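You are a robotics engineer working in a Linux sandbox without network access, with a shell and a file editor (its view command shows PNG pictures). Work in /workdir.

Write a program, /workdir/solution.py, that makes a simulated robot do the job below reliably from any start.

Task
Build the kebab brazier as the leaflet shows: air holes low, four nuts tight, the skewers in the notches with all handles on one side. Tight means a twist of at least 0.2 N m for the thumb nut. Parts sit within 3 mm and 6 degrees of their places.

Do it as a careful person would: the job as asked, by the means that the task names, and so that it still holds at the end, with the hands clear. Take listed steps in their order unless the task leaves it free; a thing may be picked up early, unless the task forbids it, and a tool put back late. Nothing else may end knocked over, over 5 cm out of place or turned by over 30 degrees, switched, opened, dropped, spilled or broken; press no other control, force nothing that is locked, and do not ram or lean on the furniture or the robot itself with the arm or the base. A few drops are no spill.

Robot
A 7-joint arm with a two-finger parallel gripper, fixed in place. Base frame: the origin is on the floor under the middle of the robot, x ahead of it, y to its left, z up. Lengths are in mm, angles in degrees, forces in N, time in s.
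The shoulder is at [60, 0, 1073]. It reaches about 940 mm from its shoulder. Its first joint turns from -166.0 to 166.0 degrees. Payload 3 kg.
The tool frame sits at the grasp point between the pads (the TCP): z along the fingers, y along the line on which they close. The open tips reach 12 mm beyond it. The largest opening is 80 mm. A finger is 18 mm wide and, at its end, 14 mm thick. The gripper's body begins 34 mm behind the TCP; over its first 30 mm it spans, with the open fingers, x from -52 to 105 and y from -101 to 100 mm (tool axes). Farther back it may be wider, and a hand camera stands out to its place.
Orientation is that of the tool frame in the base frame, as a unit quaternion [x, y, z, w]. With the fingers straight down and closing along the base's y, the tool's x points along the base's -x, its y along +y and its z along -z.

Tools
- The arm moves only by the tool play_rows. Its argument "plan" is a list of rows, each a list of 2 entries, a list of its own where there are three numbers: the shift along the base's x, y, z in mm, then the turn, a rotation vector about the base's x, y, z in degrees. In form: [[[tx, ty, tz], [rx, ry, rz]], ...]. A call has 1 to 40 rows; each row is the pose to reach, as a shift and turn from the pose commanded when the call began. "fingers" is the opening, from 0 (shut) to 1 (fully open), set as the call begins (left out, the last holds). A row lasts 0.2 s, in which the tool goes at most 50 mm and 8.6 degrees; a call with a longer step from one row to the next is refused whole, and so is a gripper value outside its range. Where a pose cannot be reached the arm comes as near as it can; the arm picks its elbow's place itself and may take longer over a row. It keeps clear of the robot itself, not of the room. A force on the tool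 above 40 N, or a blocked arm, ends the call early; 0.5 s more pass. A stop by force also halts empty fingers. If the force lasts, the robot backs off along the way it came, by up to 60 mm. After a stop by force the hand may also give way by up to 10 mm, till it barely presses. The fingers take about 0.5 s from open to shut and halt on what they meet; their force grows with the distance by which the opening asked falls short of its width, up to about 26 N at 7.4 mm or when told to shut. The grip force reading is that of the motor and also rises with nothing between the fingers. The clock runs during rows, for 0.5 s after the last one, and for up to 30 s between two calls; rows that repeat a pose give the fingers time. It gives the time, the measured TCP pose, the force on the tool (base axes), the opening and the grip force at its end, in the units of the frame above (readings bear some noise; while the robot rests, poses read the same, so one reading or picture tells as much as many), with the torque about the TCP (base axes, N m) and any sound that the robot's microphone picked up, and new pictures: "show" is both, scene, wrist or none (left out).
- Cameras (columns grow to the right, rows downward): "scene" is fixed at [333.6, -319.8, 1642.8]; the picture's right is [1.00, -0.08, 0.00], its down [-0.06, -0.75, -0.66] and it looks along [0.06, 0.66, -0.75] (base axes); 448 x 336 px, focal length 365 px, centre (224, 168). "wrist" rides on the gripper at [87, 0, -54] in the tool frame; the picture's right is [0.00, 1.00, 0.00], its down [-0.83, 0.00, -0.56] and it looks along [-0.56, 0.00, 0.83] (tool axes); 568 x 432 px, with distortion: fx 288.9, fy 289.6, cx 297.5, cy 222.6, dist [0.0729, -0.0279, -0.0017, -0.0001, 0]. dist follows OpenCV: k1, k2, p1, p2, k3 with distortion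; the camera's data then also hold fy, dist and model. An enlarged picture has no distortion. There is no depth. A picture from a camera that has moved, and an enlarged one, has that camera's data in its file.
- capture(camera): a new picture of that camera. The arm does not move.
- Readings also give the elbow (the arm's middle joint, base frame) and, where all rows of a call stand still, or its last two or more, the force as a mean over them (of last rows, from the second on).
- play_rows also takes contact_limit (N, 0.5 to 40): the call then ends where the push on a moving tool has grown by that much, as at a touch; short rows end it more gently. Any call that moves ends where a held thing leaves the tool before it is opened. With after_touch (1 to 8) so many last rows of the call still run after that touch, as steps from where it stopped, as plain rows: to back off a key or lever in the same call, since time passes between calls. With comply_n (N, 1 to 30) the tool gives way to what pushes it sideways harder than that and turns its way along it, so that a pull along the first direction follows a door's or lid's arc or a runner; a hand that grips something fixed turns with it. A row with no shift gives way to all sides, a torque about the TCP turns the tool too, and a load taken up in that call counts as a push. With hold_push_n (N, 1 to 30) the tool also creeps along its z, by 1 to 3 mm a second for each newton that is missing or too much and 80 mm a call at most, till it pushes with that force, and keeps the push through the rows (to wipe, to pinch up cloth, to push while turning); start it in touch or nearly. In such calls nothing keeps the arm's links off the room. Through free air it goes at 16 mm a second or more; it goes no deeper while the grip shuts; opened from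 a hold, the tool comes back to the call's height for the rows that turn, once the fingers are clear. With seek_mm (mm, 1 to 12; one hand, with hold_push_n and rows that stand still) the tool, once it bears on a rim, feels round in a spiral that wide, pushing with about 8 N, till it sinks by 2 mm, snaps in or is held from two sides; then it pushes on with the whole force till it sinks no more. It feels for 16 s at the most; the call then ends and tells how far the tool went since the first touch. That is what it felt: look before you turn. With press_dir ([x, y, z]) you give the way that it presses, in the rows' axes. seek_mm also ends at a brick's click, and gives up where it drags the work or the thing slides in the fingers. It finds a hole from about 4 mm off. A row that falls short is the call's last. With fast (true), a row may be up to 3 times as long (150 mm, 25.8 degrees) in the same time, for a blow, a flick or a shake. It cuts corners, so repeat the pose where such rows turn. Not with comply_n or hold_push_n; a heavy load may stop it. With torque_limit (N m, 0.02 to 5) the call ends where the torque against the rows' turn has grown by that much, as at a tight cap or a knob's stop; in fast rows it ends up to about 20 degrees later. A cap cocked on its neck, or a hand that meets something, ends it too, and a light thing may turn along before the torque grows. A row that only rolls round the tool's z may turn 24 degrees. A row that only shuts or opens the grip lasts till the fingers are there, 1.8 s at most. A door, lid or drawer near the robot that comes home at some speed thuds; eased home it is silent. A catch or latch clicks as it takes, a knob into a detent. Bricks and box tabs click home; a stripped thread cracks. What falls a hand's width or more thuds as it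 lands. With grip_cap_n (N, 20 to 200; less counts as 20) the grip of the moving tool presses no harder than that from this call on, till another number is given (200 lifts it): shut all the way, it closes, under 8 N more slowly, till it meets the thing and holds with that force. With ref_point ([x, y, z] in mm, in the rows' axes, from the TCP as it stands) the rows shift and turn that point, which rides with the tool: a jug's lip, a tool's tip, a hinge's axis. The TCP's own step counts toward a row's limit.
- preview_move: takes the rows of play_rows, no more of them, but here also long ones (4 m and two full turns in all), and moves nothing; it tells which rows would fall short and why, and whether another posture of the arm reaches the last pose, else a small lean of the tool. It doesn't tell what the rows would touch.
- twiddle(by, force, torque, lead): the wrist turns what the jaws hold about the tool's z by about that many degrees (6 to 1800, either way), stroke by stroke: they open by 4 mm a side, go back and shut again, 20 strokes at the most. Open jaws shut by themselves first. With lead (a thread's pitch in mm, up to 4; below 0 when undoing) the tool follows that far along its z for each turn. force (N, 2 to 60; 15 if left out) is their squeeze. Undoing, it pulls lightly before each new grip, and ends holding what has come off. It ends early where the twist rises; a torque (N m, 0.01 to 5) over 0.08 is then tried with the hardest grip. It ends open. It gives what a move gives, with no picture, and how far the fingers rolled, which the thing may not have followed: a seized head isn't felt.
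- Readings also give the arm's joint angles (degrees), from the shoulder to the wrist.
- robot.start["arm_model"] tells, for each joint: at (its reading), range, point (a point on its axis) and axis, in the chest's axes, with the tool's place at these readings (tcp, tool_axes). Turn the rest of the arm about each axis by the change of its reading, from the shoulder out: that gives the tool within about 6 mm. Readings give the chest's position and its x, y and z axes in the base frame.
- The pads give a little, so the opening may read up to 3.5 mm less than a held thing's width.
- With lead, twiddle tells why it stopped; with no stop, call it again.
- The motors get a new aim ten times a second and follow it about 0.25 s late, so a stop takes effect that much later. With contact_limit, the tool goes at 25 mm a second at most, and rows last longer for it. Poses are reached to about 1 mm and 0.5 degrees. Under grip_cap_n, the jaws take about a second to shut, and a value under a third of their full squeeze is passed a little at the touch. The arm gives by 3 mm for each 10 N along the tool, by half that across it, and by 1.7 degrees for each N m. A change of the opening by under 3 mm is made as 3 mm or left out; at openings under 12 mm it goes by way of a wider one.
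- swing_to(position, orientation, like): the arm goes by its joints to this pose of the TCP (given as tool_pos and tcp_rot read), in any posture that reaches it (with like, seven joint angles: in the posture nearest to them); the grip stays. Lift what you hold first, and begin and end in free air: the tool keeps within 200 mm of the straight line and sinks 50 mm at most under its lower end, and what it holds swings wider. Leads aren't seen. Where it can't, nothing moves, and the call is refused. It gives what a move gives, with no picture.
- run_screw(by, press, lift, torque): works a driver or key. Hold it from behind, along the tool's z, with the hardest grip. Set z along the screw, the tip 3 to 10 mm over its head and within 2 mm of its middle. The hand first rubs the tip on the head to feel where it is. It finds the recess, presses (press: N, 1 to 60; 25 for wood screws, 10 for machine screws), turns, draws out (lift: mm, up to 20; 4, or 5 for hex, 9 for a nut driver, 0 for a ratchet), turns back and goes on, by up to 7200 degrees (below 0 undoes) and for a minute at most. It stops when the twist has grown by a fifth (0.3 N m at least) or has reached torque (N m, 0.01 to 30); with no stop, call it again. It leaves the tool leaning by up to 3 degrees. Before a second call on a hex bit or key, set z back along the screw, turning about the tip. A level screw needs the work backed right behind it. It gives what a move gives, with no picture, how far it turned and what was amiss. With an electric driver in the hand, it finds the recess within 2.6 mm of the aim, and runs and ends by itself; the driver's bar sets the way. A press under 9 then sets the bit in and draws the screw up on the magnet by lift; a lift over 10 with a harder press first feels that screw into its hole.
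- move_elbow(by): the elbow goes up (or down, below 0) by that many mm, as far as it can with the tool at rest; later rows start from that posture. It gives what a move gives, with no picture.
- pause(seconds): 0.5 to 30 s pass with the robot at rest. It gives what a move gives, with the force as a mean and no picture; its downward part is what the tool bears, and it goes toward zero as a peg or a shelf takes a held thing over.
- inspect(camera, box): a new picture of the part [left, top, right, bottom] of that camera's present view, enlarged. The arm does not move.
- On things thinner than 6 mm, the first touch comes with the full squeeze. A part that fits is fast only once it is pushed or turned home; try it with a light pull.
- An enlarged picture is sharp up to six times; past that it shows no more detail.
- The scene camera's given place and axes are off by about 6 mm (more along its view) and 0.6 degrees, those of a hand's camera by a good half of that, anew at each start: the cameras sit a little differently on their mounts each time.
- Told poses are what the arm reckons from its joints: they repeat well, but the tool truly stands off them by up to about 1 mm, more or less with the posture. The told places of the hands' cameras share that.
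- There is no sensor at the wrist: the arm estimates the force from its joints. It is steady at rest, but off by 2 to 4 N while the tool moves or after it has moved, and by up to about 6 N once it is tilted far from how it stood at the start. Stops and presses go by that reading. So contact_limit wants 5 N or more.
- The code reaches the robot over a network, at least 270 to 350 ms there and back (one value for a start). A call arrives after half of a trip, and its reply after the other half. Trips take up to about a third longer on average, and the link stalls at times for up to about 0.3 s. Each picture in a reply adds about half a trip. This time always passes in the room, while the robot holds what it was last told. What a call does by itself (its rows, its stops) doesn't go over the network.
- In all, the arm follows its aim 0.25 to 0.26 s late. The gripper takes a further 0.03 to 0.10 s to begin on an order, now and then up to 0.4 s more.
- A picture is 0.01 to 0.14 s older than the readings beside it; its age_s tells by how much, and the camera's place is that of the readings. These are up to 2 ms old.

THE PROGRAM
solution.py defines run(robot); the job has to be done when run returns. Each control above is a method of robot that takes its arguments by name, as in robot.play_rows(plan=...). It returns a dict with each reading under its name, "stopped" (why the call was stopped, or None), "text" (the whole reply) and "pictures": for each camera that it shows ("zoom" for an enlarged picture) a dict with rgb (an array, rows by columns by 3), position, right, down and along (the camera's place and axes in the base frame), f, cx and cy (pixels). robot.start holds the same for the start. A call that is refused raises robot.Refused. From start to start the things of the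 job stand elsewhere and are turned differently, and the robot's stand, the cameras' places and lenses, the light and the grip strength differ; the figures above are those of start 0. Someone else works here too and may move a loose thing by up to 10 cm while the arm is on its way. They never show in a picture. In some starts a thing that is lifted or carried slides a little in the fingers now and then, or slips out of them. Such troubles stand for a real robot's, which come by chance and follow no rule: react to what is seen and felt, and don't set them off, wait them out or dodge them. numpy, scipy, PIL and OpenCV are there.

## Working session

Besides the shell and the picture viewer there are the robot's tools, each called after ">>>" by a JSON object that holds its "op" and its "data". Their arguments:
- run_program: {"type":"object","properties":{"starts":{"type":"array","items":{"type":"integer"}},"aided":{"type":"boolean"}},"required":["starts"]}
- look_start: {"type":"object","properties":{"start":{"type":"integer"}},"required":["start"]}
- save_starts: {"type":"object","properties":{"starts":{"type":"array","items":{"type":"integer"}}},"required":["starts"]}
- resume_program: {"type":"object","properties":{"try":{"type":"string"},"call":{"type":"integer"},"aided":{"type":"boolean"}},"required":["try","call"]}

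Start 0 reads:
clock: 0.0
tool_pos: [-11.0, 423.2, 1004.7]
tcp_rot: [-0.001, 1.0, 0.0, 0.0]
wrist_force: [0.0, 0.0, 0.0]
torque: [0.0, 0.0, 0.0]
opening: 79.9
gripper_force: 0.0
joint angles: [53.0, -21.8, 46.1, 145.4, 19.9, 51.9, 84.3]
elbow: [-25.9, -16.1, 1387.9]
chest position: [0.0, 0.1, 1073.0]
chest axes: [[1.0, 0.0, 0.0], [0.0, 1.0, 0.0], [0.0, 0.0, 1.0]]
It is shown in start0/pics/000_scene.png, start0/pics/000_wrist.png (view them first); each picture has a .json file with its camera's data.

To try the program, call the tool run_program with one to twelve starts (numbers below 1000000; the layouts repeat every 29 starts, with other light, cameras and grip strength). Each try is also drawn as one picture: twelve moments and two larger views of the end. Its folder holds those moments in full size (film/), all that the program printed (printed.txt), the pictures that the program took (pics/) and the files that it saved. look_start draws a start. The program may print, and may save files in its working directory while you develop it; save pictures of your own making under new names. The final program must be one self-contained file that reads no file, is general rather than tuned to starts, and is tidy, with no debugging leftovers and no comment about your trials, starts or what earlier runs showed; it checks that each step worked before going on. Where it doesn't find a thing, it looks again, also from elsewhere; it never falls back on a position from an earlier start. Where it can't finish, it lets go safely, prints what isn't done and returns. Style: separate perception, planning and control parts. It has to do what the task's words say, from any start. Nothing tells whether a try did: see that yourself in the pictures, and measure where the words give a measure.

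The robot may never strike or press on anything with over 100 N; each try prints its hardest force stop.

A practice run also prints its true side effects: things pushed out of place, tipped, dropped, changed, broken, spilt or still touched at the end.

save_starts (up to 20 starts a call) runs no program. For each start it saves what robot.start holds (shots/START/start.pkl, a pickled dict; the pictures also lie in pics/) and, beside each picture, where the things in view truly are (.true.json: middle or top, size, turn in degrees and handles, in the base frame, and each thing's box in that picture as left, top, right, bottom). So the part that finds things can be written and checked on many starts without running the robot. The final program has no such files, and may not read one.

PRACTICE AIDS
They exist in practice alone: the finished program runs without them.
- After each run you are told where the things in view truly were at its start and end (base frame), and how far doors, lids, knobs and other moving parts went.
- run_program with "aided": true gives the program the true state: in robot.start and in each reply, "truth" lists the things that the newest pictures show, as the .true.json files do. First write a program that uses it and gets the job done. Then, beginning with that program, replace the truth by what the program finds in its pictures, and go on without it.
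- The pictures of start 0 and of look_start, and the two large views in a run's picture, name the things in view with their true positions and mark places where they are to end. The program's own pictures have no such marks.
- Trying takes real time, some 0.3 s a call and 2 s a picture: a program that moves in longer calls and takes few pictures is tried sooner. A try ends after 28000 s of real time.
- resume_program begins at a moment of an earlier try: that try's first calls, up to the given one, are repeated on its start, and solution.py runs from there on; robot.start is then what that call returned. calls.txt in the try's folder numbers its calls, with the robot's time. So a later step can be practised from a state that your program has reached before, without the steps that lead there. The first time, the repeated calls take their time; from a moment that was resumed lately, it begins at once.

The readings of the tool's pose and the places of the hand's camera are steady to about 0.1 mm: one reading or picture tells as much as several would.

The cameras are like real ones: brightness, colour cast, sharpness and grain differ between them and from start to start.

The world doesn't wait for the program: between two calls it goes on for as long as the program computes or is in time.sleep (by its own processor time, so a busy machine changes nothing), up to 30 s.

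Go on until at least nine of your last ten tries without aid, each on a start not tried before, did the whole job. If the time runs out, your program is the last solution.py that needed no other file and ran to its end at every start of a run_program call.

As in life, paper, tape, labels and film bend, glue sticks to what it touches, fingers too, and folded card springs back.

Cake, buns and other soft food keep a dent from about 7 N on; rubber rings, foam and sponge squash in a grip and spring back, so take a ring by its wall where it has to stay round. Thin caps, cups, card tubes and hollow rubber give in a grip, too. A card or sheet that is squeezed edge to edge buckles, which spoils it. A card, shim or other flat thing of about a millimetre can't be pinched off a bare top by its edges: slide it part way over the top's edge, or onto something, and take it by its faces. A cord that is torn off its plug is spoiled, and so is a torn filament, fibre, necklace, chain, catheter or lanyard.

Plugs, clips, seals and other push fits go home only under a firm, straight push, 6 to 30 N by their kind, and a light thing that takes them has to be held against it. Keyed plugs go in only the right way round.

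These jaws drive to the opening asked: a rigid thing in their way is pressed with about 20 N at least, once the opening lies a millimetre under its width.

```bash
cd /workdir; ls -laR . | head -50; cat start0/pics/*.json; nproc; free -g; python3 -c "import numpy, scipy, cv2, PIL; print(numpy.__version__, scipy.__version__, cv2.__version__, PIL.__version__)"; python3 --version
```

```text
.:
total 16
drwxr-xr-x  4 agent agent 4096 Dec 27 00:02 .
drwxr-xr-x 22 root  root  4096 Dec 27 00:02 ..
drwxr-xr-x  2 agent agent 4096 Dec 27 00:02 pics
drwxr-xr-x  3 agent agent 4096 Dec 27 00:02 start0

./pics:
total 8
drwxr-xr-x 2 agent agent 4096 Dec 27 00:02 .
drwxr-xr-x 4 agent agent 4096 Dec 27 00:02 ..

./start0:
total 12
drwxr-xr-x 3 agent agent 4096 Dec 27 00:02 .
drwxr-xr-x 4 agent agent 4096 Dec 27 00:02 ..
drwxr-xr-x 2 agent agent 4096 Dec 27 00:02 pics

./start0/pics:
total 608
drwxr-xr-x 2 agent agent   4096 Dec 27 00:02 .
drwxr-xr-x 3 agent agent   4096 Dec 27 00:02 ..
-rw-r--r-- 1 agent agent    197 Jan  1  1970 000_scene.json
-rw-r--r-- 1 agent agent 241700 Jan  1  1970 000_scene.png
-rw-r--r-- 1 agent agent    273 Jan  1  1970 000_wrist.json
-rw-r--r-- 1 agent agent 359272 Jan  1  1970 000_wrist.png
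{"position": [333.6, -319.8, 1642.8], "right": [0.9964, -0.0848, 0.0], "down": [-0.0638, -0.7497, -0.6587], "along": [0.0559, 0.6564, -0.7524], "f": 364.7, "cx": 224.0, "cy": 168.0, "age_s": 0.044}{"position": [-98.6, 422.9, 1059.1], "right": [-0.0027, 1.0, 0.0008], "down": [0.8267, 0.0018, 0.5627], "along": [0.5627, 0.0021, -0.8267], "f": 288.9, "cx": 297.5, "cy": 222.6, "fy": 289.6, "dist": [0.0729, -0.0279, -0.0017, -0.0001, 0], "model": "radial", "age_s": 0.037}2
               total        used        free      shared  buff/cache   available
Mem:               3           0           3           0           0           3
Swap:              0           0           0
2.3.5 1.16.1 4.12.0 12.3.0
Python 3.13.15
```

View /workdir/start0/pics/000_scene.png

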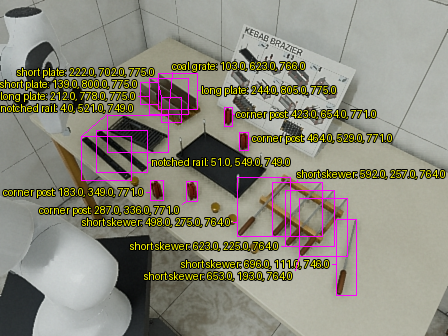

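View /workdir/start0/pics/000_wrist.png

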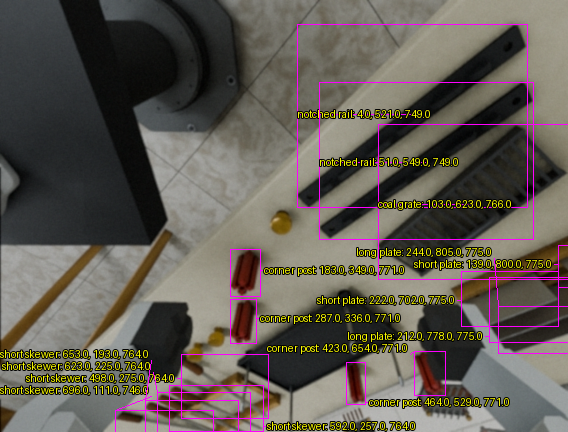

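>>> {"op": "save_starts", "data": {"starts": [0,1,2,3,4,5,6,7,8,9,10,11,12,13,14,15,16,17,18,19]}}

```text
shots/0: start.pkl, pics/000_scene.true.json, pics/000_wrist.true.json
shots/1: start.pkl, pics/000_scene.true.json, pics/000_wrist.true.json
shots/2: start.pkl, pics/000_scene.true.json, pics/000_wrist.true.json
shots/3: start.pkl, pics/000_scene.true.json, pics/000_wrist.true.json
shots/4: start.pkl, pics/000_scene.true.json, pics/000_wrist.true.json
shots/5: start.pkl, pics/000_scene.true.json, pics/000_wrist.true.json
shots/6: start.pkl, pics/000_scene.true.json, pics/000_wrist.true.json
shots/7: start.pkl, pics/000_scene.true.json, pics/000_wrist.true.json
shots/8: start.pkl, pics/000_scene.true.json, pics/000_wrist.true.json
shots/9: start.pkl, pics/000_scene.true.json, pics/000_wrist.true.json
shots/10: start.pkl, pics/000_scene.true.json, pics/000_wrist.true.json
shots/11: start.pkl, pics/000_scene.true.json, pics/000_wrist.true.json
shots/12: start.pkl, pics/000_scene.true.json, pics/000_wrist.true.json
shots/13: start.pkl, pics/000_scene.true.json, pics/000_wrist.true.json
shots/14: start.pkl, pics/000_scene.true.json, pics/000_wrist.true.json
shots/15: start.pkl, pics/000_scene.true.json, pics/000_wrist.true.json
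shots/16: start.pkl, pics/000_scene.true.json, pics/000_wrist.true.json
shots/17: start.pkl, pics/000_scene.true.json, pics/000_wrist.true.json
shots/18: start.pkl, pics/000_scene.true.json, pics/000_wrist.true.json
shots/19: start.pkl, pics/000_scene.true.json, pics/000_wrist.true.json
```

>>> {"op": "look_start", "data": {"start": 1}}

```text
clock: 0.0
tool_pos: [399.9, 93.0, 1073.4]
tcp_rot: [-0.001, 1.0, -0.001, 0.001]
wrist_force: [0.0, 0.0, 0.0]
torque: [0.0, 0.0, 0.0]
opening: 80.1
gripper_force: 0.0
joint angles: [15.0, -35.5, 0.3, 152.0, 0.1, 63.4, 15.2]
elbow: [-51.8, -30.2, 1377.9]
chest position: [-0.1, -0.0, 1073.0]
chest axes: [[1.0, 0.0, 0.0], [0.0, 1.0, 0.0], [0.0, 0.0, 1.0]]
pictures: runs/002_start1/pics/000_scene.png, runs/002_start1/pics/000_wrist.png
```

```bash
cd /workdir; ls -R shots/0 runs; python3 -c "
import json
d=json.load(open('shots/0/pics/000_scene.true.json'))
print(type(d))
for x in (d if isinstance(d,list) else d.items()): print(x)
import pickle
s=pickle.load(open('shots/0/start.pkl','rb'))
for k,v in s.items():
    if k!='pictures': print(k,v)
for k,v in s['pictures'].items(): print(k,{a:(b if a!='rgb' else b.shape) for a,b in v.items()})
"
```

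```text
runs:
002_start1

runs/002_start1:
pics

runs/002_start1/pics:
000_scene.json
000_scene.png
000_wrist.json
000_wrist.png

shots/0:
pics
start.pkl

shots/0/pics:
000_scene.json
000_scene.png
000_scene.true.json
000_wrist.json
000_wrist.png
000_wrist.true.json
<class 'dict'>
('time_s', 0.0)
('things', [{'name': 'corner post', 'centre': [287.0, 336.0, 771.0], 'size': [22.0, 22.0, 62.0], 'yaw': -158.0, 'tilt': 0, 'foot_top_z': [740.0, 802.0], 'box': [186, 181, 197, 201]}, {'name': 'corner post', 'centre': [423.0, 654.0, 771.0], 'size': [22.0, 22.0, 62.0], 'yaw': -127.0, 'tilt': 0, 'foot_top_z': [740.0, 802.0], 'box': [224, 107, 232, 126]}, {'name': 'corner post', 'centre': [183.0, 349.0, 771.0], 'size': [22.0, 22.0, 62.0], 'yaw': -143.0, 'tilt': 0, 'foot_top_z': [740.0, 802.0], 'box': [150, 180, 163, 200]}, {'name': 'corner post', 'centre': [464.0, 529.0, 771.0], 'size': [22.0, 22.0, 62.0], 'yaw': 22.0, 'tilt': 0, 'foot_top_z': [740.0, 802.0], 'box': [239, 132, 248, 150]}, {'name': 'long plate', 'centre': [212.0, 778.0, 775.0], 'size': [216.0, 3.0, 60.0], 'yaw': -50.0, 'tilt': 0, 'foot_top_z': [745.0, 805.0], 'box': [149, 78, 188, 114]}, {'name': 'short plate', 'centre': [139.0, 800.0, 775.0], 'size': [96.0, 3.0, 60.0], 'yaw': -50.0, 'tilt': 0, 'foot_top_z': [745.0, 805.0], 'box': [140, 82, 158, 104]}, {'name': 'notched rail', 'centre': [4.0, 521.0, 749.0], 'size': [254.0, 22.0, 18.0], 'yaw': -48.0, 'tilt': 0, 'foot_top_z': [740.0, 758.0], 'box': [81, 136, 131, 180]}, {'name': 'long plate', 'centre': [244.0, 805.0, 775.0], 'size': [216.0, 3.0, 60.0], 'yaw': -50.0, 'tilt': 0, 'foot_top_z': [745.0, 805.0], 'box': [158, 73, 197, 109]}, {'name': 'short plate', 'centre': [222.0, 702.0, 775.0], 'size': [96.0, 3.0, 60.0], 'yaw': -50.0, 'tilt': 0, 'foot_top_z': [745.0, 805.0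], 'box': [161, 97, 181, 122]}, {'name': 'notched rail', 'centre': [51.0, 549.0, 749.0], 'size': [254.0, 22.0, 18.0], 'yaw': -47.0, 'tilt': 0, 'foot_top_z': [740.0, 758.0], 'box': [96, 130, 147, 172]}, {'name': 'coal grate', 'centre': [103.0, 623.0, 766.0], 'size': [200.0, 84.0, 51.0], 'yaw': -36.0, 'tilt': 0, 'foot_top_z': [740.0, 791.0], 'box': [107, 115, 168, 152]}, {'name': 'short skewer', 'centre': [498.0, 275.0, 764.0], 'size': [16.0, 241.0, 16.0], 'yaw': -46.0, 'tilt': 7, 'foot_top_z': [740.0, 787.0], 'box': [237, 177, 290, 236]}, {'name': 'short skewer', 'centre': [696.0, 111.0, 746.0], 'size': [16.0, 241.0, 16.0], 'yaw': -28.0, 'tilt': 2, 'foot_top_z': [735.0, 758.0], 'box': [336, 219, 356, 295]}, {'name': 'short skewer', 'centre': [592.0, 257.0, 764.0], 'size': [16.0, 241.0, 16.0], 'yaw': -47.0, 'tilt': 0, 'foot_top_z': [756.0, 773.0], 'box': [272, 182, 322, 236]}, {'name': 'short skewer', 'centre': [623.0, 225.0, 764.0], 'size': [16.0, 241.0, 16.0], 'yaw': -47.0, 'tilt': 0, 'foot_top_z': [756.0, 773.0], 'box': [285, 190, 334, 246]}, {'name': 'short skewer', 'centre': [653.0, 193.0, 764.0], 'size': [16.0, 241.0, 16.0], 'yaw': -47.0, 'tilt': 0, 'foot_top_z': [756.0, 773.0], 'box': [299, 198, 347, 256]}])
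stopped None
text clock: 0.0
tool_pos: [-11.0, 423.2, 1004.7]
tcp_rot: [-0.001, 1.0, 0.0, 0.0]
wrist_force: [0.0, 0.0, 0.0]
torque: [0.0, 0.0, 0.0]
opening: 79.9
gripper_force: 0.0
joint angles: [53.0, -21.8, 46.1, 145.4, 19.9, 51.9, 84.3]
elbow: [-25.9, -16.1, 1387.9]
chest position: [0.0, 0.1, 1073.0]
chest axes: [[1.0, 0.0, 0.0], [0.0, 1.0, 0.0], [0.0, 0.0, 1.0]]
clock 0.0
tool_pos [-11.0, 423.2, 1004.7]
tcp_rot [-0.001, 1.0, 0.0, 0.0]
wrist_force [0.0, 0.0, 0.0]
torque [0.0, 0.0, 0.0]
opening 79.9
gripper_force 0.0
joint angles [53.0, -21.8, 46.1, 145.4, 19.9, 51.9, 84.3]
elbow [-25.9, -16.1, 1387.9]
chest position [0.0, 0.1, 1073.0]
chest axes [[1.0, 0.0, 0.0], [0.0, 1.0, 0.0], [0.0, 0.0, 1.0]]
arm_model {'at': [52.97, -21.84, 46.12, 145.37, 19.9, 51.85, 84.29], 'range': [[-164.0, 164.0], [-99.0, 99.0], [-164.0, 164.0], [6.0, 174.0], [-164.0, 164.0], [-33.0, 179.0], [-209.0, 119.0]], 'point': [[60.0, 0.0, 0.0], [60.0, 0.0, 0.0], [-10.8, -93.8, 293.3], [-26.3, -15.7, 314.6], [-19.8, 335.4, 138.6], [-19.8, 335.4, 138.6], [-11.1, 423.1, 31.7]], 'axis': [[0.0, 0.0, 1.0], [-0.7983, 0.6023, 0.0], [-0.2241, -0.297, 0.9282], [-0.9563, -0.1166, -0.2681], [0.0776, 0.783, -0.6172], [-0.9952, 0.0984, -0.0003], [0.0004, 0.0006, -1.0]], 'slides': [False, False, False, False, False, False, False], 'tcp': [-11.0, 423.1, -68.3], 'tool_axes': [[-1.0, -0.0011, -0.0004], [-0.0011, 1.0, 0.0006], [0.0004, 0.0006, -1.0]]}
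scene {'position': array([ 333.6, -319.8, 1642.8]), 'right': array([ 0.9964, -0.0848,  0.    ]), 'down': array([-0.0638, -0.7497, -0.6587]), 'along': array([ 0.0559,  0.6564, -0.7524]), 'f': 364.7, 'cx': 224.0, 'cy': 168.0, 'age_s': 0.044, 'rgb': (336, 448, 3)}
wrist {'position': array([ -98.6,  422.9, 1059.1]), 'right': array([-2.7e-03,  1.0e+00,  8.0e-04]), 'down': array([0.8267, 0.0018, 0.5627]), 'along': array([ 0.5627,  0.0021, -0.8267]), 'f': 288.9, 'cx': 297.5, 'cy': 222.6, 'fy': 289.6, 'dist': array([ 0.0729, -0.0279, -0.0017, -0.0001,  0.    ]), 'model': 'radial', 'age_s': 0.037, 'rgb': (432, 568, 3)}
```

View /workdir/runs/002_start1/pics/000_scene.png

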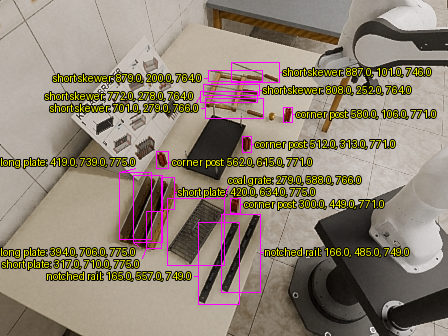

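View /workdir/runs/002_start1/pics/000_wrist.png

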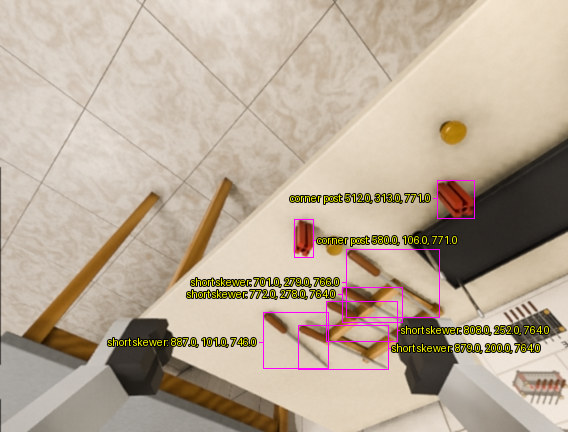

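```bash
cd /workdir; mkdir -p tmp; cat > tmp/mont.py <<'E'
import sys,cv2,numpy as np
def mont(files,out,cols,scale=1.0):
    ims=[cv2.imread(f) for f in files]
    ims=[cv2.resize(i,None,fx=scale,fy=scale,interpolation=cv2.INTER_CUBIC if scale>1 else cv2.INTER_AREA) for i in ims]
    h=max(i.shape[0] for i in ims);w=max(i.shape[1] for i in ims)
    rows=(len(ims)+cols-1)//cols
    M=np.zeros((rows*h,cols*w,3),np.uint8)
    for k,i in enumerate(ims):
        M[k//cols*h:k//cols*h+i.shape[0],k%cols*w:k%cols*w+i.shape[1]]=i
    cv2.imwrite(out,M)
if __name__=='__main__':
    mont(sys.argv[4:],sys.argv[1],int(sys.argv[2]),float(sys.argv[3]))
E
python3 tmp/mont.py tmp/a.png 1 3 shots/0/pics/000_scene.png
python3 tmp/mont.py tmp/b.png 4 1 shots/{2,3,4,5,6,7,8,9,10,11,12,13}/pics/000_scene.png
```

```text
(no output)
```

View /workdir/tmp/a.png

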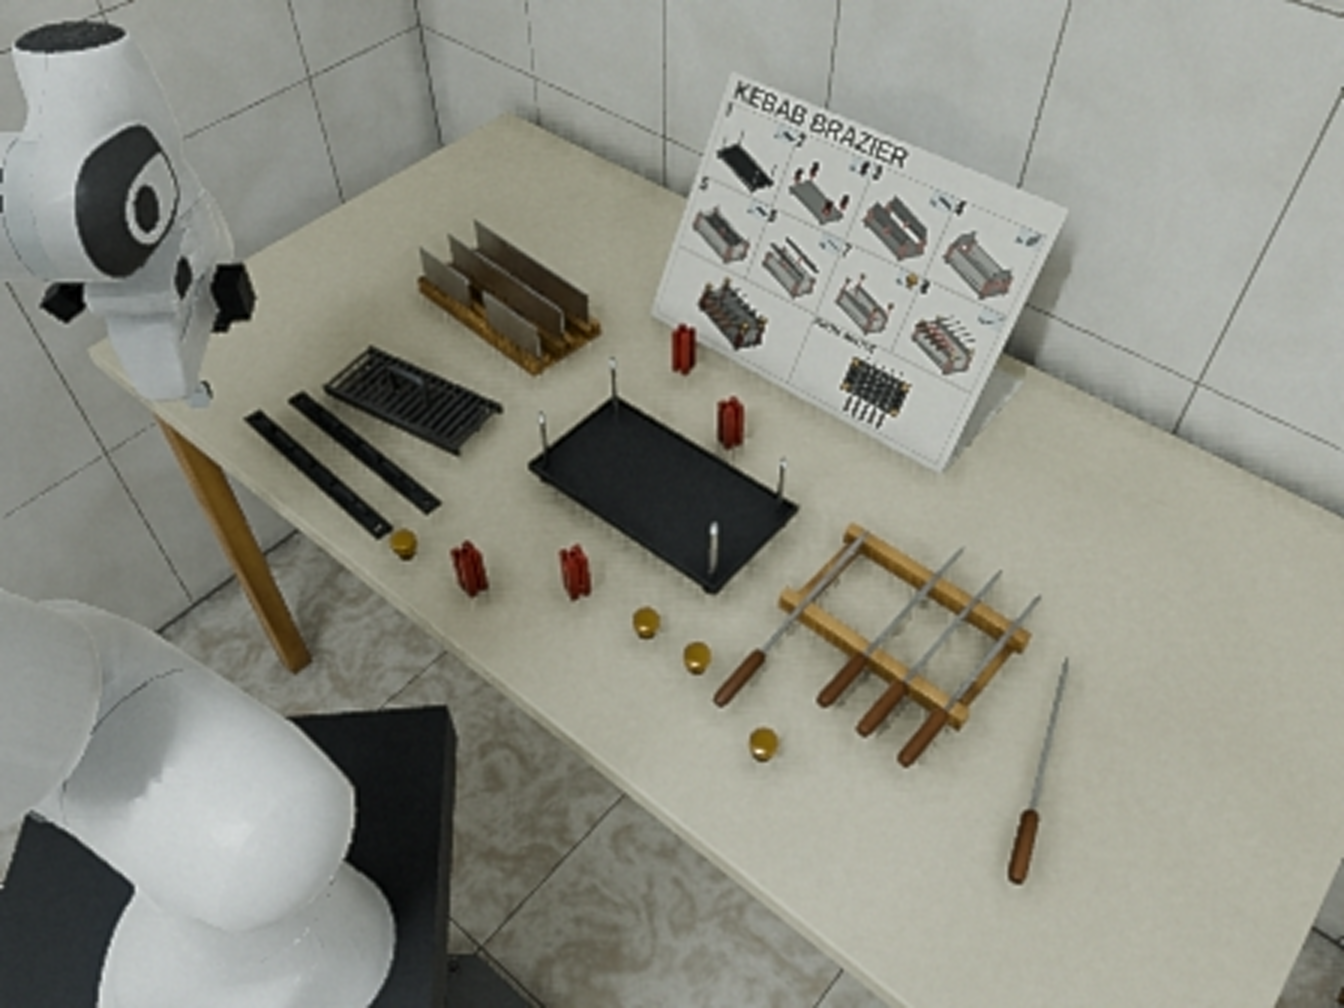

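View /workdir/tmp/b.png

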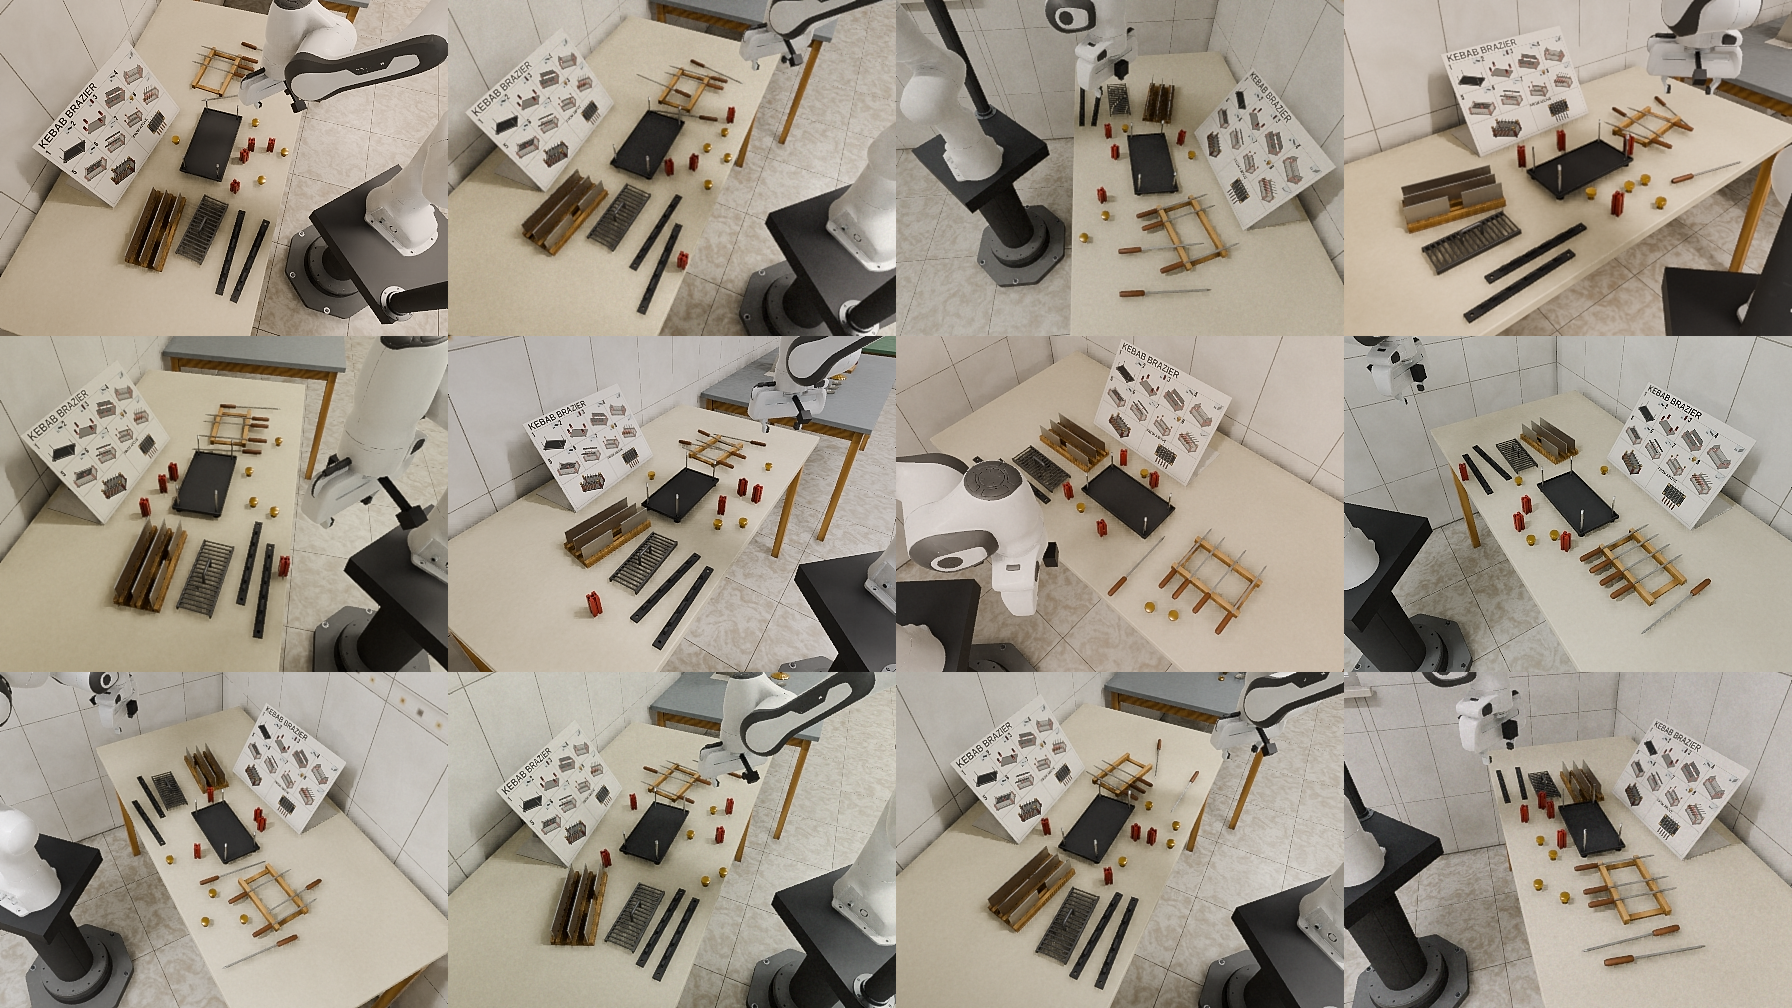

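```bash
cd /workdir; cat > solution.py <<'E'
import numpy as np
def run(robot):
    print(robot.start.keys())
    for box in ([215,20,360,160],[230,25,305,90],[280,45,360,110],[215,60,290,125],[265,85,340,160],[135,65,210,130],[170,110,270,200],[75,110,175,185],[230,165,350,260]):
        r=robot.inspect(camera='scene',box=box)
        print(r['text'], {k:(v if k!='rgb' else v.shape) for k,v in r['pictures']['zoom'].items()})
    for t in robot.start.get('truth',[]): print(t)
E
python3 - <<'E'
import json,glob
for s in range(20):
    d=json.load(open(f'/workdir/shots/{s}/pics/000_scene.true.json'))
    from collections import Counter
    print(s, dict(Counter(t['name'] for t in d['things'])), [k for k in d.keys()])
E
```

```text
0 {'corner post': 4, 'long plate': 2, 'short plate': 2, 'notched rail': 2, 'coal grate': 1, 'short skewer': 5} ['time_s', 'things']
1 {'corner post': 4, 'long plate': 2, 'short plate': 2, 'notched rail': 2, 'coal grate': 1, 'short skewer': 5} ['time_s', 'things']
2 {'corner post': 4, 'long plate': 2, 'short plate': 2, 'notched rail': 2, 'coal grate': 1, 'short skewer': 5} ['time_s', 'things']
3 {'corner post': 4, 'long plate': 2, 'short plate': 2, 'notched rail': 2, 'coal grate': 1, 'short skewer': 5} ['time_s', 'things']
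4 {'corner post': 4, 'long plate': 2, 'short plate': 2, 'notched rail': 2, 'coal grate': 1, 'short skewer': 5} ['time_s', 'things']
5 {'corner post': 4, 'long plate': 2, 'short plate': 2, 'notched rail': 2, 'coal grate': 1, 'short skewer': 5} ['time_s', 'things']
6 {'corner post': 4, 'long plate': 2, 'short plate': 2, 'notched rail': 2, 'coal grate': 1, 'short skewer': 5} ['time_s', 'things']
7 {'corner post': 4, 'long plate': 2, 'short plate': 2, 'notched rail': 2, 'coal grate': 1, 'short skewer': 5} ['time_s', 'things']
8 {'corner post': 4, 'long plate': 2, 'short plate': 2, 'notched rail': 2, 'coal grate': 1, 'short skewer': 5} ['time_s', 'things']
9 {'corner post': 4, 'long plate': 2, 'short plate': 2, 'notched rail': 2, 'coal grate': 1, 'short skewer': 5} ['time_s', 'things']
10 {'corner post': 4, 'long plate': 2, 'short plate': 2, 'notched rail': 2, 'coal grate': 1, 'short skewer': 5} ['time_s', 'things']
11 {'corner post': 4, 'long plate': 2, 'short plate': 2, 'notched rail': 2, 'coal grate': 1, 'short skewer': 5} ['time_s', 'things']
12 {'corner post': 4, 'long plate': 2, 'short plate': 2, 'notched rail': 2, 'coal grate': 1, 'short skewer': 5} ['time_s', 'things']
13 {'corner post': 4, 'long plate': 2, 'short plate': 2, 'notched rail': 2, 'coal grate': 1, 'short skewer': 5} ['time_s', 'things']
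14 {'corner post': 4, 'long plate': 2, 'short plate': 2, 'notched rail': 2, 'coal grate': 1, 'short skewer': 5} ['time_s', 'things']
15 {'corner post': 4, 'long plate': 2, 'short plate': 2, 'notched rail': 2, 'coal grate': 1, 'short skewer': 5} ['time_s', 'things']
16 {'corner post': 4, 'long plate': 2, 'short plate': 2, 'notched rail': 2, 'coal grate': 1, 'short skewer': 5} ['time_s', 'things']
17 {'corner post': 4, 'long plate': 2, 'short plate': 2, 'notched rail': 2, 'coal grate': 1, 'short skewer': 5} ['time_s', 'things']
18 {'corner post': 4, 'long plate': 2, 'short plate': 2, 'notched rail': 2, 'coal grate': 1, 'short skewer': 5} ['time_s', 'things']
19 {'corner post': 4, 'long plate': 2, 'short plate': 2, 'notched rail': 2, 'coal grate': 1, 'short skewer': 5} ['time_s', 'things']
```

>>> {"op": "run_program", "data": {"starts": [0], "aided": true}}

```text
start 0: the program ran to its end; ended at 5 s after 9 calls; force stops 0; side effects: none; picture: runs/003_start0/film.png
truly, at the start (base frame, mm): corner post middle [287.0, 336.0, 771.0], turned -158.0 degrees; corner post middle [423.0, 654.0, 771.0], turned -127.0 degrees; corner post middle [183.0, 349.0, 771.0], turned -143.0 degrees; corner post middle [464.0, 529.0, 771.0], turned 22.0 degrees; long plate middle [212.0, 778.0, 775.0], turned -50.0 degrees; short plate middle [139.0, 800.0, 775.0], turned -50.0 degrees; notched rail middle [4.0, 521.0, 749.0], turned -48.0 degrees; long plate middle [244.0, 805.0, 775.0], turned -50.0 degrees; short plate middle [222.0, 702.0, 775.0], turned -50.0 degrees; notched rail middle [51.0, 549.0, 749.0], turned -47.0 degrees; coal grate middle [103.0, 623.0, 766.0], turned -36.0 degrees; short skewer middle [498.0, 275.0, 764.0], turned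 -46.0 degrees; short skewer middle [696.0, 111.0, 746.0], turned -28.0 degrees; short skewer middle [592.0, 257.0, 764.0], turned -47.0 degrees; short skewer middle [623.0, 225.0, 764.0], turned -47.0 degrees; short skewer middle [653.0, 193.0, 764.0], turned -47.0 degrees
truly, at the end (base frame, mm): corner post middle [287.0, 336.0, 771.0], turned -158.0 degrees; corner post middle [423.0, 654.0, 771.0], turned -127.0 degrees; corner post middle [183.0, 349.0, 771.0], turned -143.0 degrees; corner post middle [464.0, 529.0, 771.0], turned 22.0 degrees; long plate middle [212.0, 778.0, 775.0], turned -50.0 degrees; short plate middle [139.0, 800.0, 775.0], turned -50.0 degrees; notched rail middle [4.0, 521.0, 749.0], turned -48.0 degrees; long plate middle [244.0, 805.0, 775.0], turned -50.0 degrees; short plate middle [222.0, 702.0, 775.0], turned -50.0 degrees; notched rail middle [51.0, 549.0, 749.0], turned -47.0 degrees; coal grate middle [103.0, 623.0, 766.0], turned -36.0 degrees; short skewer middle [498.0, 275.0, 764.0], turned -46.0 degrees; short skewer middle [696.0, 111.0, 746.0], turned -28.0 degrees; short skewer middle [592.0, 257.0, 764.0], turned -47.0 degrees; short skewer middle [623.0, 225.0, 764.0], turned -47.0 degrees; short skewer middle [653.0, 193.0, 764.0], turned -47.0 degrees
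sition': array([ 333.6, -319.8, 1642.8]), 'right': array([ 0.9964, -0.0848,  0.    ]), 'down': array([-0.0638, -0.7497, -0.6587]), 'along': array([ 0.0559,  0.6564, -0.7524]), 'f': 1289.8, 'cx': -9.4, 'cy': 10.6, 'age_s': 0.028, 'rgb': (336, 448, 3)}
{'name': 'corner post', 'centre': [287.0, 336.0, 771.0], 'size': [22.0, 22.0, 62.0], 'yaw': -158.0, 'tilt': 0, 'foot_top_z': [740.0, 802.0]}
{'name': 'corner post', 'centre': [423.0, 654.0, 771.0], 'size': [22.0, 22.0, 62.0], 'yaw': -127.0, 'tilt': 0, 'foot_top_z': [740.0, 802.0]}
{'name': 'corner post', 'centre': [183.0, 349.0, 771.0], 'size': [22.0, 22.0, 62.0], 'yaw': -143.0, 'tilt': 0, 'foot_top_z': [740.0, 802.0]}
{'name': 'corner post', 'centre': [464.0, 529.0, 771.0], 'size': [22.0, 22.0, 62.0], 'yaw': 22.0, 'tilt': 0, 'foot_top_z': [740.0, 802.0]}
{'name': 'long plate', 'centre': [212.0, 778.0, 775.0], 'size': [216.0, 3.0, 60.0], 'yaw': -50.0, 'tilt': 0, 'foot_top_z': [745.0, 805.0]}
{'name': 'short plate', 'centre': [139.0, 800.0, 775.0], 'size': [96.0, 3.0, 60.0], 'yaw': -50.0, 'tilt': 0, 'foot_top_z': [745.0, 805.0]}
{'name': 'notched rail', 'centre': [4.0, 521.0, 749.0], 'size': [254.0, 22.0, 18.0], 'yaw': -48.0, 'tilt': 0, 'foot_top_z': [740.0, 758.0]}
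{'name': 'long plate', 'centre': [244.0, 805.0, 775.0], 'size': [216.0, 3.0, 60.0], 'yaw': -50.0, 'tilt': 0, 'foot_top_z': [745.0, 805.0]}
{'name': 'short plate', 'centre': [222.0, 702.0, 775.0], 'size': [96.0, 3.0, 60.0], 'yaw': -50.0, 'tilt': 0, 'foot_top_z': [745.0, 805.0]}
{'name': 'notched rail', 'centre': [51.0, 549.0, 749.0], 'size': [254.0, 22.0, 18.0], 'yaw': -47.0, 'tilt': 0, 'foot_top_z': [740.0, 758.0]}
{'name': 'coal grate', 'centre': [103.0, 623.0, 766.0], 'size': [200.0, 84.0, 51.0], 'yaw': -36.0, 'tilt': 0, 'foot_top_z': [740.0, 791.0]}
{'name': 'short skewer', 'centre': [498.0, 275.0, 764.0], 'size': [16.0, 241.0, 16.0], 'yaw': -46.0, 'tilt': 7, 'foot_top_z': [740.0, 787.0]}
{'name': 'short skewer', 'centre': [696.0, 111.0, 746.0], 'size': [16.0, 241.0, 16.0], 'yaw': -28.0, 'tilt': 2, 'foot_top_z': [735.0, 758.0]}
{'name': 'short skewer', 'centre': [592.0, 257.0, 764.0], 'size': [16.0, 241.0, 16.0], 'yaw': -47.0, 'tilt': 0, 'foot_top_z': [756.0, 773.0]}
{'name': 'short skewer', 'centre': [623.0, 225.0, 764.0], 'size': [16.0, 241.0, 16.0], 'yaw': -47.0, 'tilt': 0, 'foot_top_z': [756.0, 773.0]}
{'name': 'short skewer', 'centre': [653.0, 193.0, 764.0], 'size': [16.0, 241.0, 16.0], 'yaw': -47.0, 'tilt': 0, 'foot_top_z': [756.0, 773.0]}
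```

```bash
cd /workdir; ls -R runs/003_start0 | head -50; cat runs/003_start0/calls.txt; head -c 1500 runs/003_start0/printed.txt; python3 tmp/mont.py tmp/a.png 2 2 runs/003_start0/pics/00{2,3,4,5}*zoom*.png;  python3 tmp/mont.py tmp/b.png 2 2 runs/003_start0/pics/00{6,7,8,9}*zoom*.png
```

```text
runs/003_start0:
calls.txt
film
film.png
pics
printed.txt
solution.py

runs/003_start0/film:
00_0s.png
01_0s.png
02_0s.png
03_0s.png
04_0s.png
05_0s.png
06_5s.png
07_5s.png
08_5s.png
09_5s.png
10_5s.png
11_5s.png

runs/003_start0/pics:
000_scene.json
000_scene.png
000_wrist.json
000_wrist.png
001_zoom.json
001_zoom.png
002_zoom.json
002_zoom.png
003_zoom.json
003_zoom.png
004_zoom.json
004_zoom.png
005_zoom.json
005_zoom.png
006_zoom.json
006_zoom.png
007_zoom.json
007_zoom.png
008_zoom.json
008_zoom.png
009_zoom.json
009_zoom.png
1 0.2 s inspect
2 0.8 s inspect
3 1.3 s inspect
4 2.0 s inspect
5 2.6 s inspect
6 3.1 s inspect
7 3.6 s inspect
8 4.2 s inspect
9 4.7 s inspect
dict_keys(['stopped', 'text', 'clock', 'tool_pos', 'tcp_rot', 'wrist_force', 'torque', 'opening', 'gripper_force', 'joint angles', 'elbow', 'chest position', 'chest axes', 'truth', 'pictures', 'arm_model'])
2.40 times; it has an f, cx and cy of its own {'position': array([ 333.6, -319.8, 1642.8]), 'right': array([ 0.9964, -0.0848,  0.    ]), 'down': array([-0.0638, -0.7497, -0.6587]), 'along': array([ 0.0559,  0.6564, -0.7524]), 'f': 875.2, 'cx': 71.6, 'cy': 355.2, 'age_s': 0.022, 'rgb': (336, 448, 3)}
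5.17 times; it has an f, cx and cy of its own {'position': array([ 333.6, -319.8, 1642.8]), 'right': array([ 0.9964, -0.0848,  0.    ]), 'down': array([-0.0638, -0.7497, -0.6587]), 'along': array([ 0.0559,  0.6564, -0.7524]), 'f': 1885.1, 'cx': -0.9, 'cy': 739.2, 'age_s': 0.018, 'rgb': (336, 448, 3)}
5.17 times; it has an f, cx and cy of its own {'position': array([ 333.6, -319.8, 1642.8]), 'right': array([ 0.9964, -0.0848,  0.    ]), 'down': array([-0.0638, -0.7497, -0.6587]), 'along': array([ 0.0559,  0.6564, -0.7524]), 'f': 1885.1, 'cx': -272.2, 'cy': 635.8, 'age_s': 0.03, 'rgb': (336, 448, 3)}
5.17 times; it has an f, cx and cy of its own {'position': array([ 333.6, -319.8, 1642.8]), 'right': array([ 0.9964, -0.0848,  0.    ]), 'down': array([-0.0638, -0.7497, -0.6587]), 'along': array([ 0.0559,  0.6564, -0.7524]), 'f': 1885.1, 'cx': 76.7, 'cy': 558.3, 'age_s': 0.04, 'rgb': (336, 448, 3)}
4.48 times; it has an f, cx and cy of its own {'position': array([ 333.6, -319.8, 1642
```

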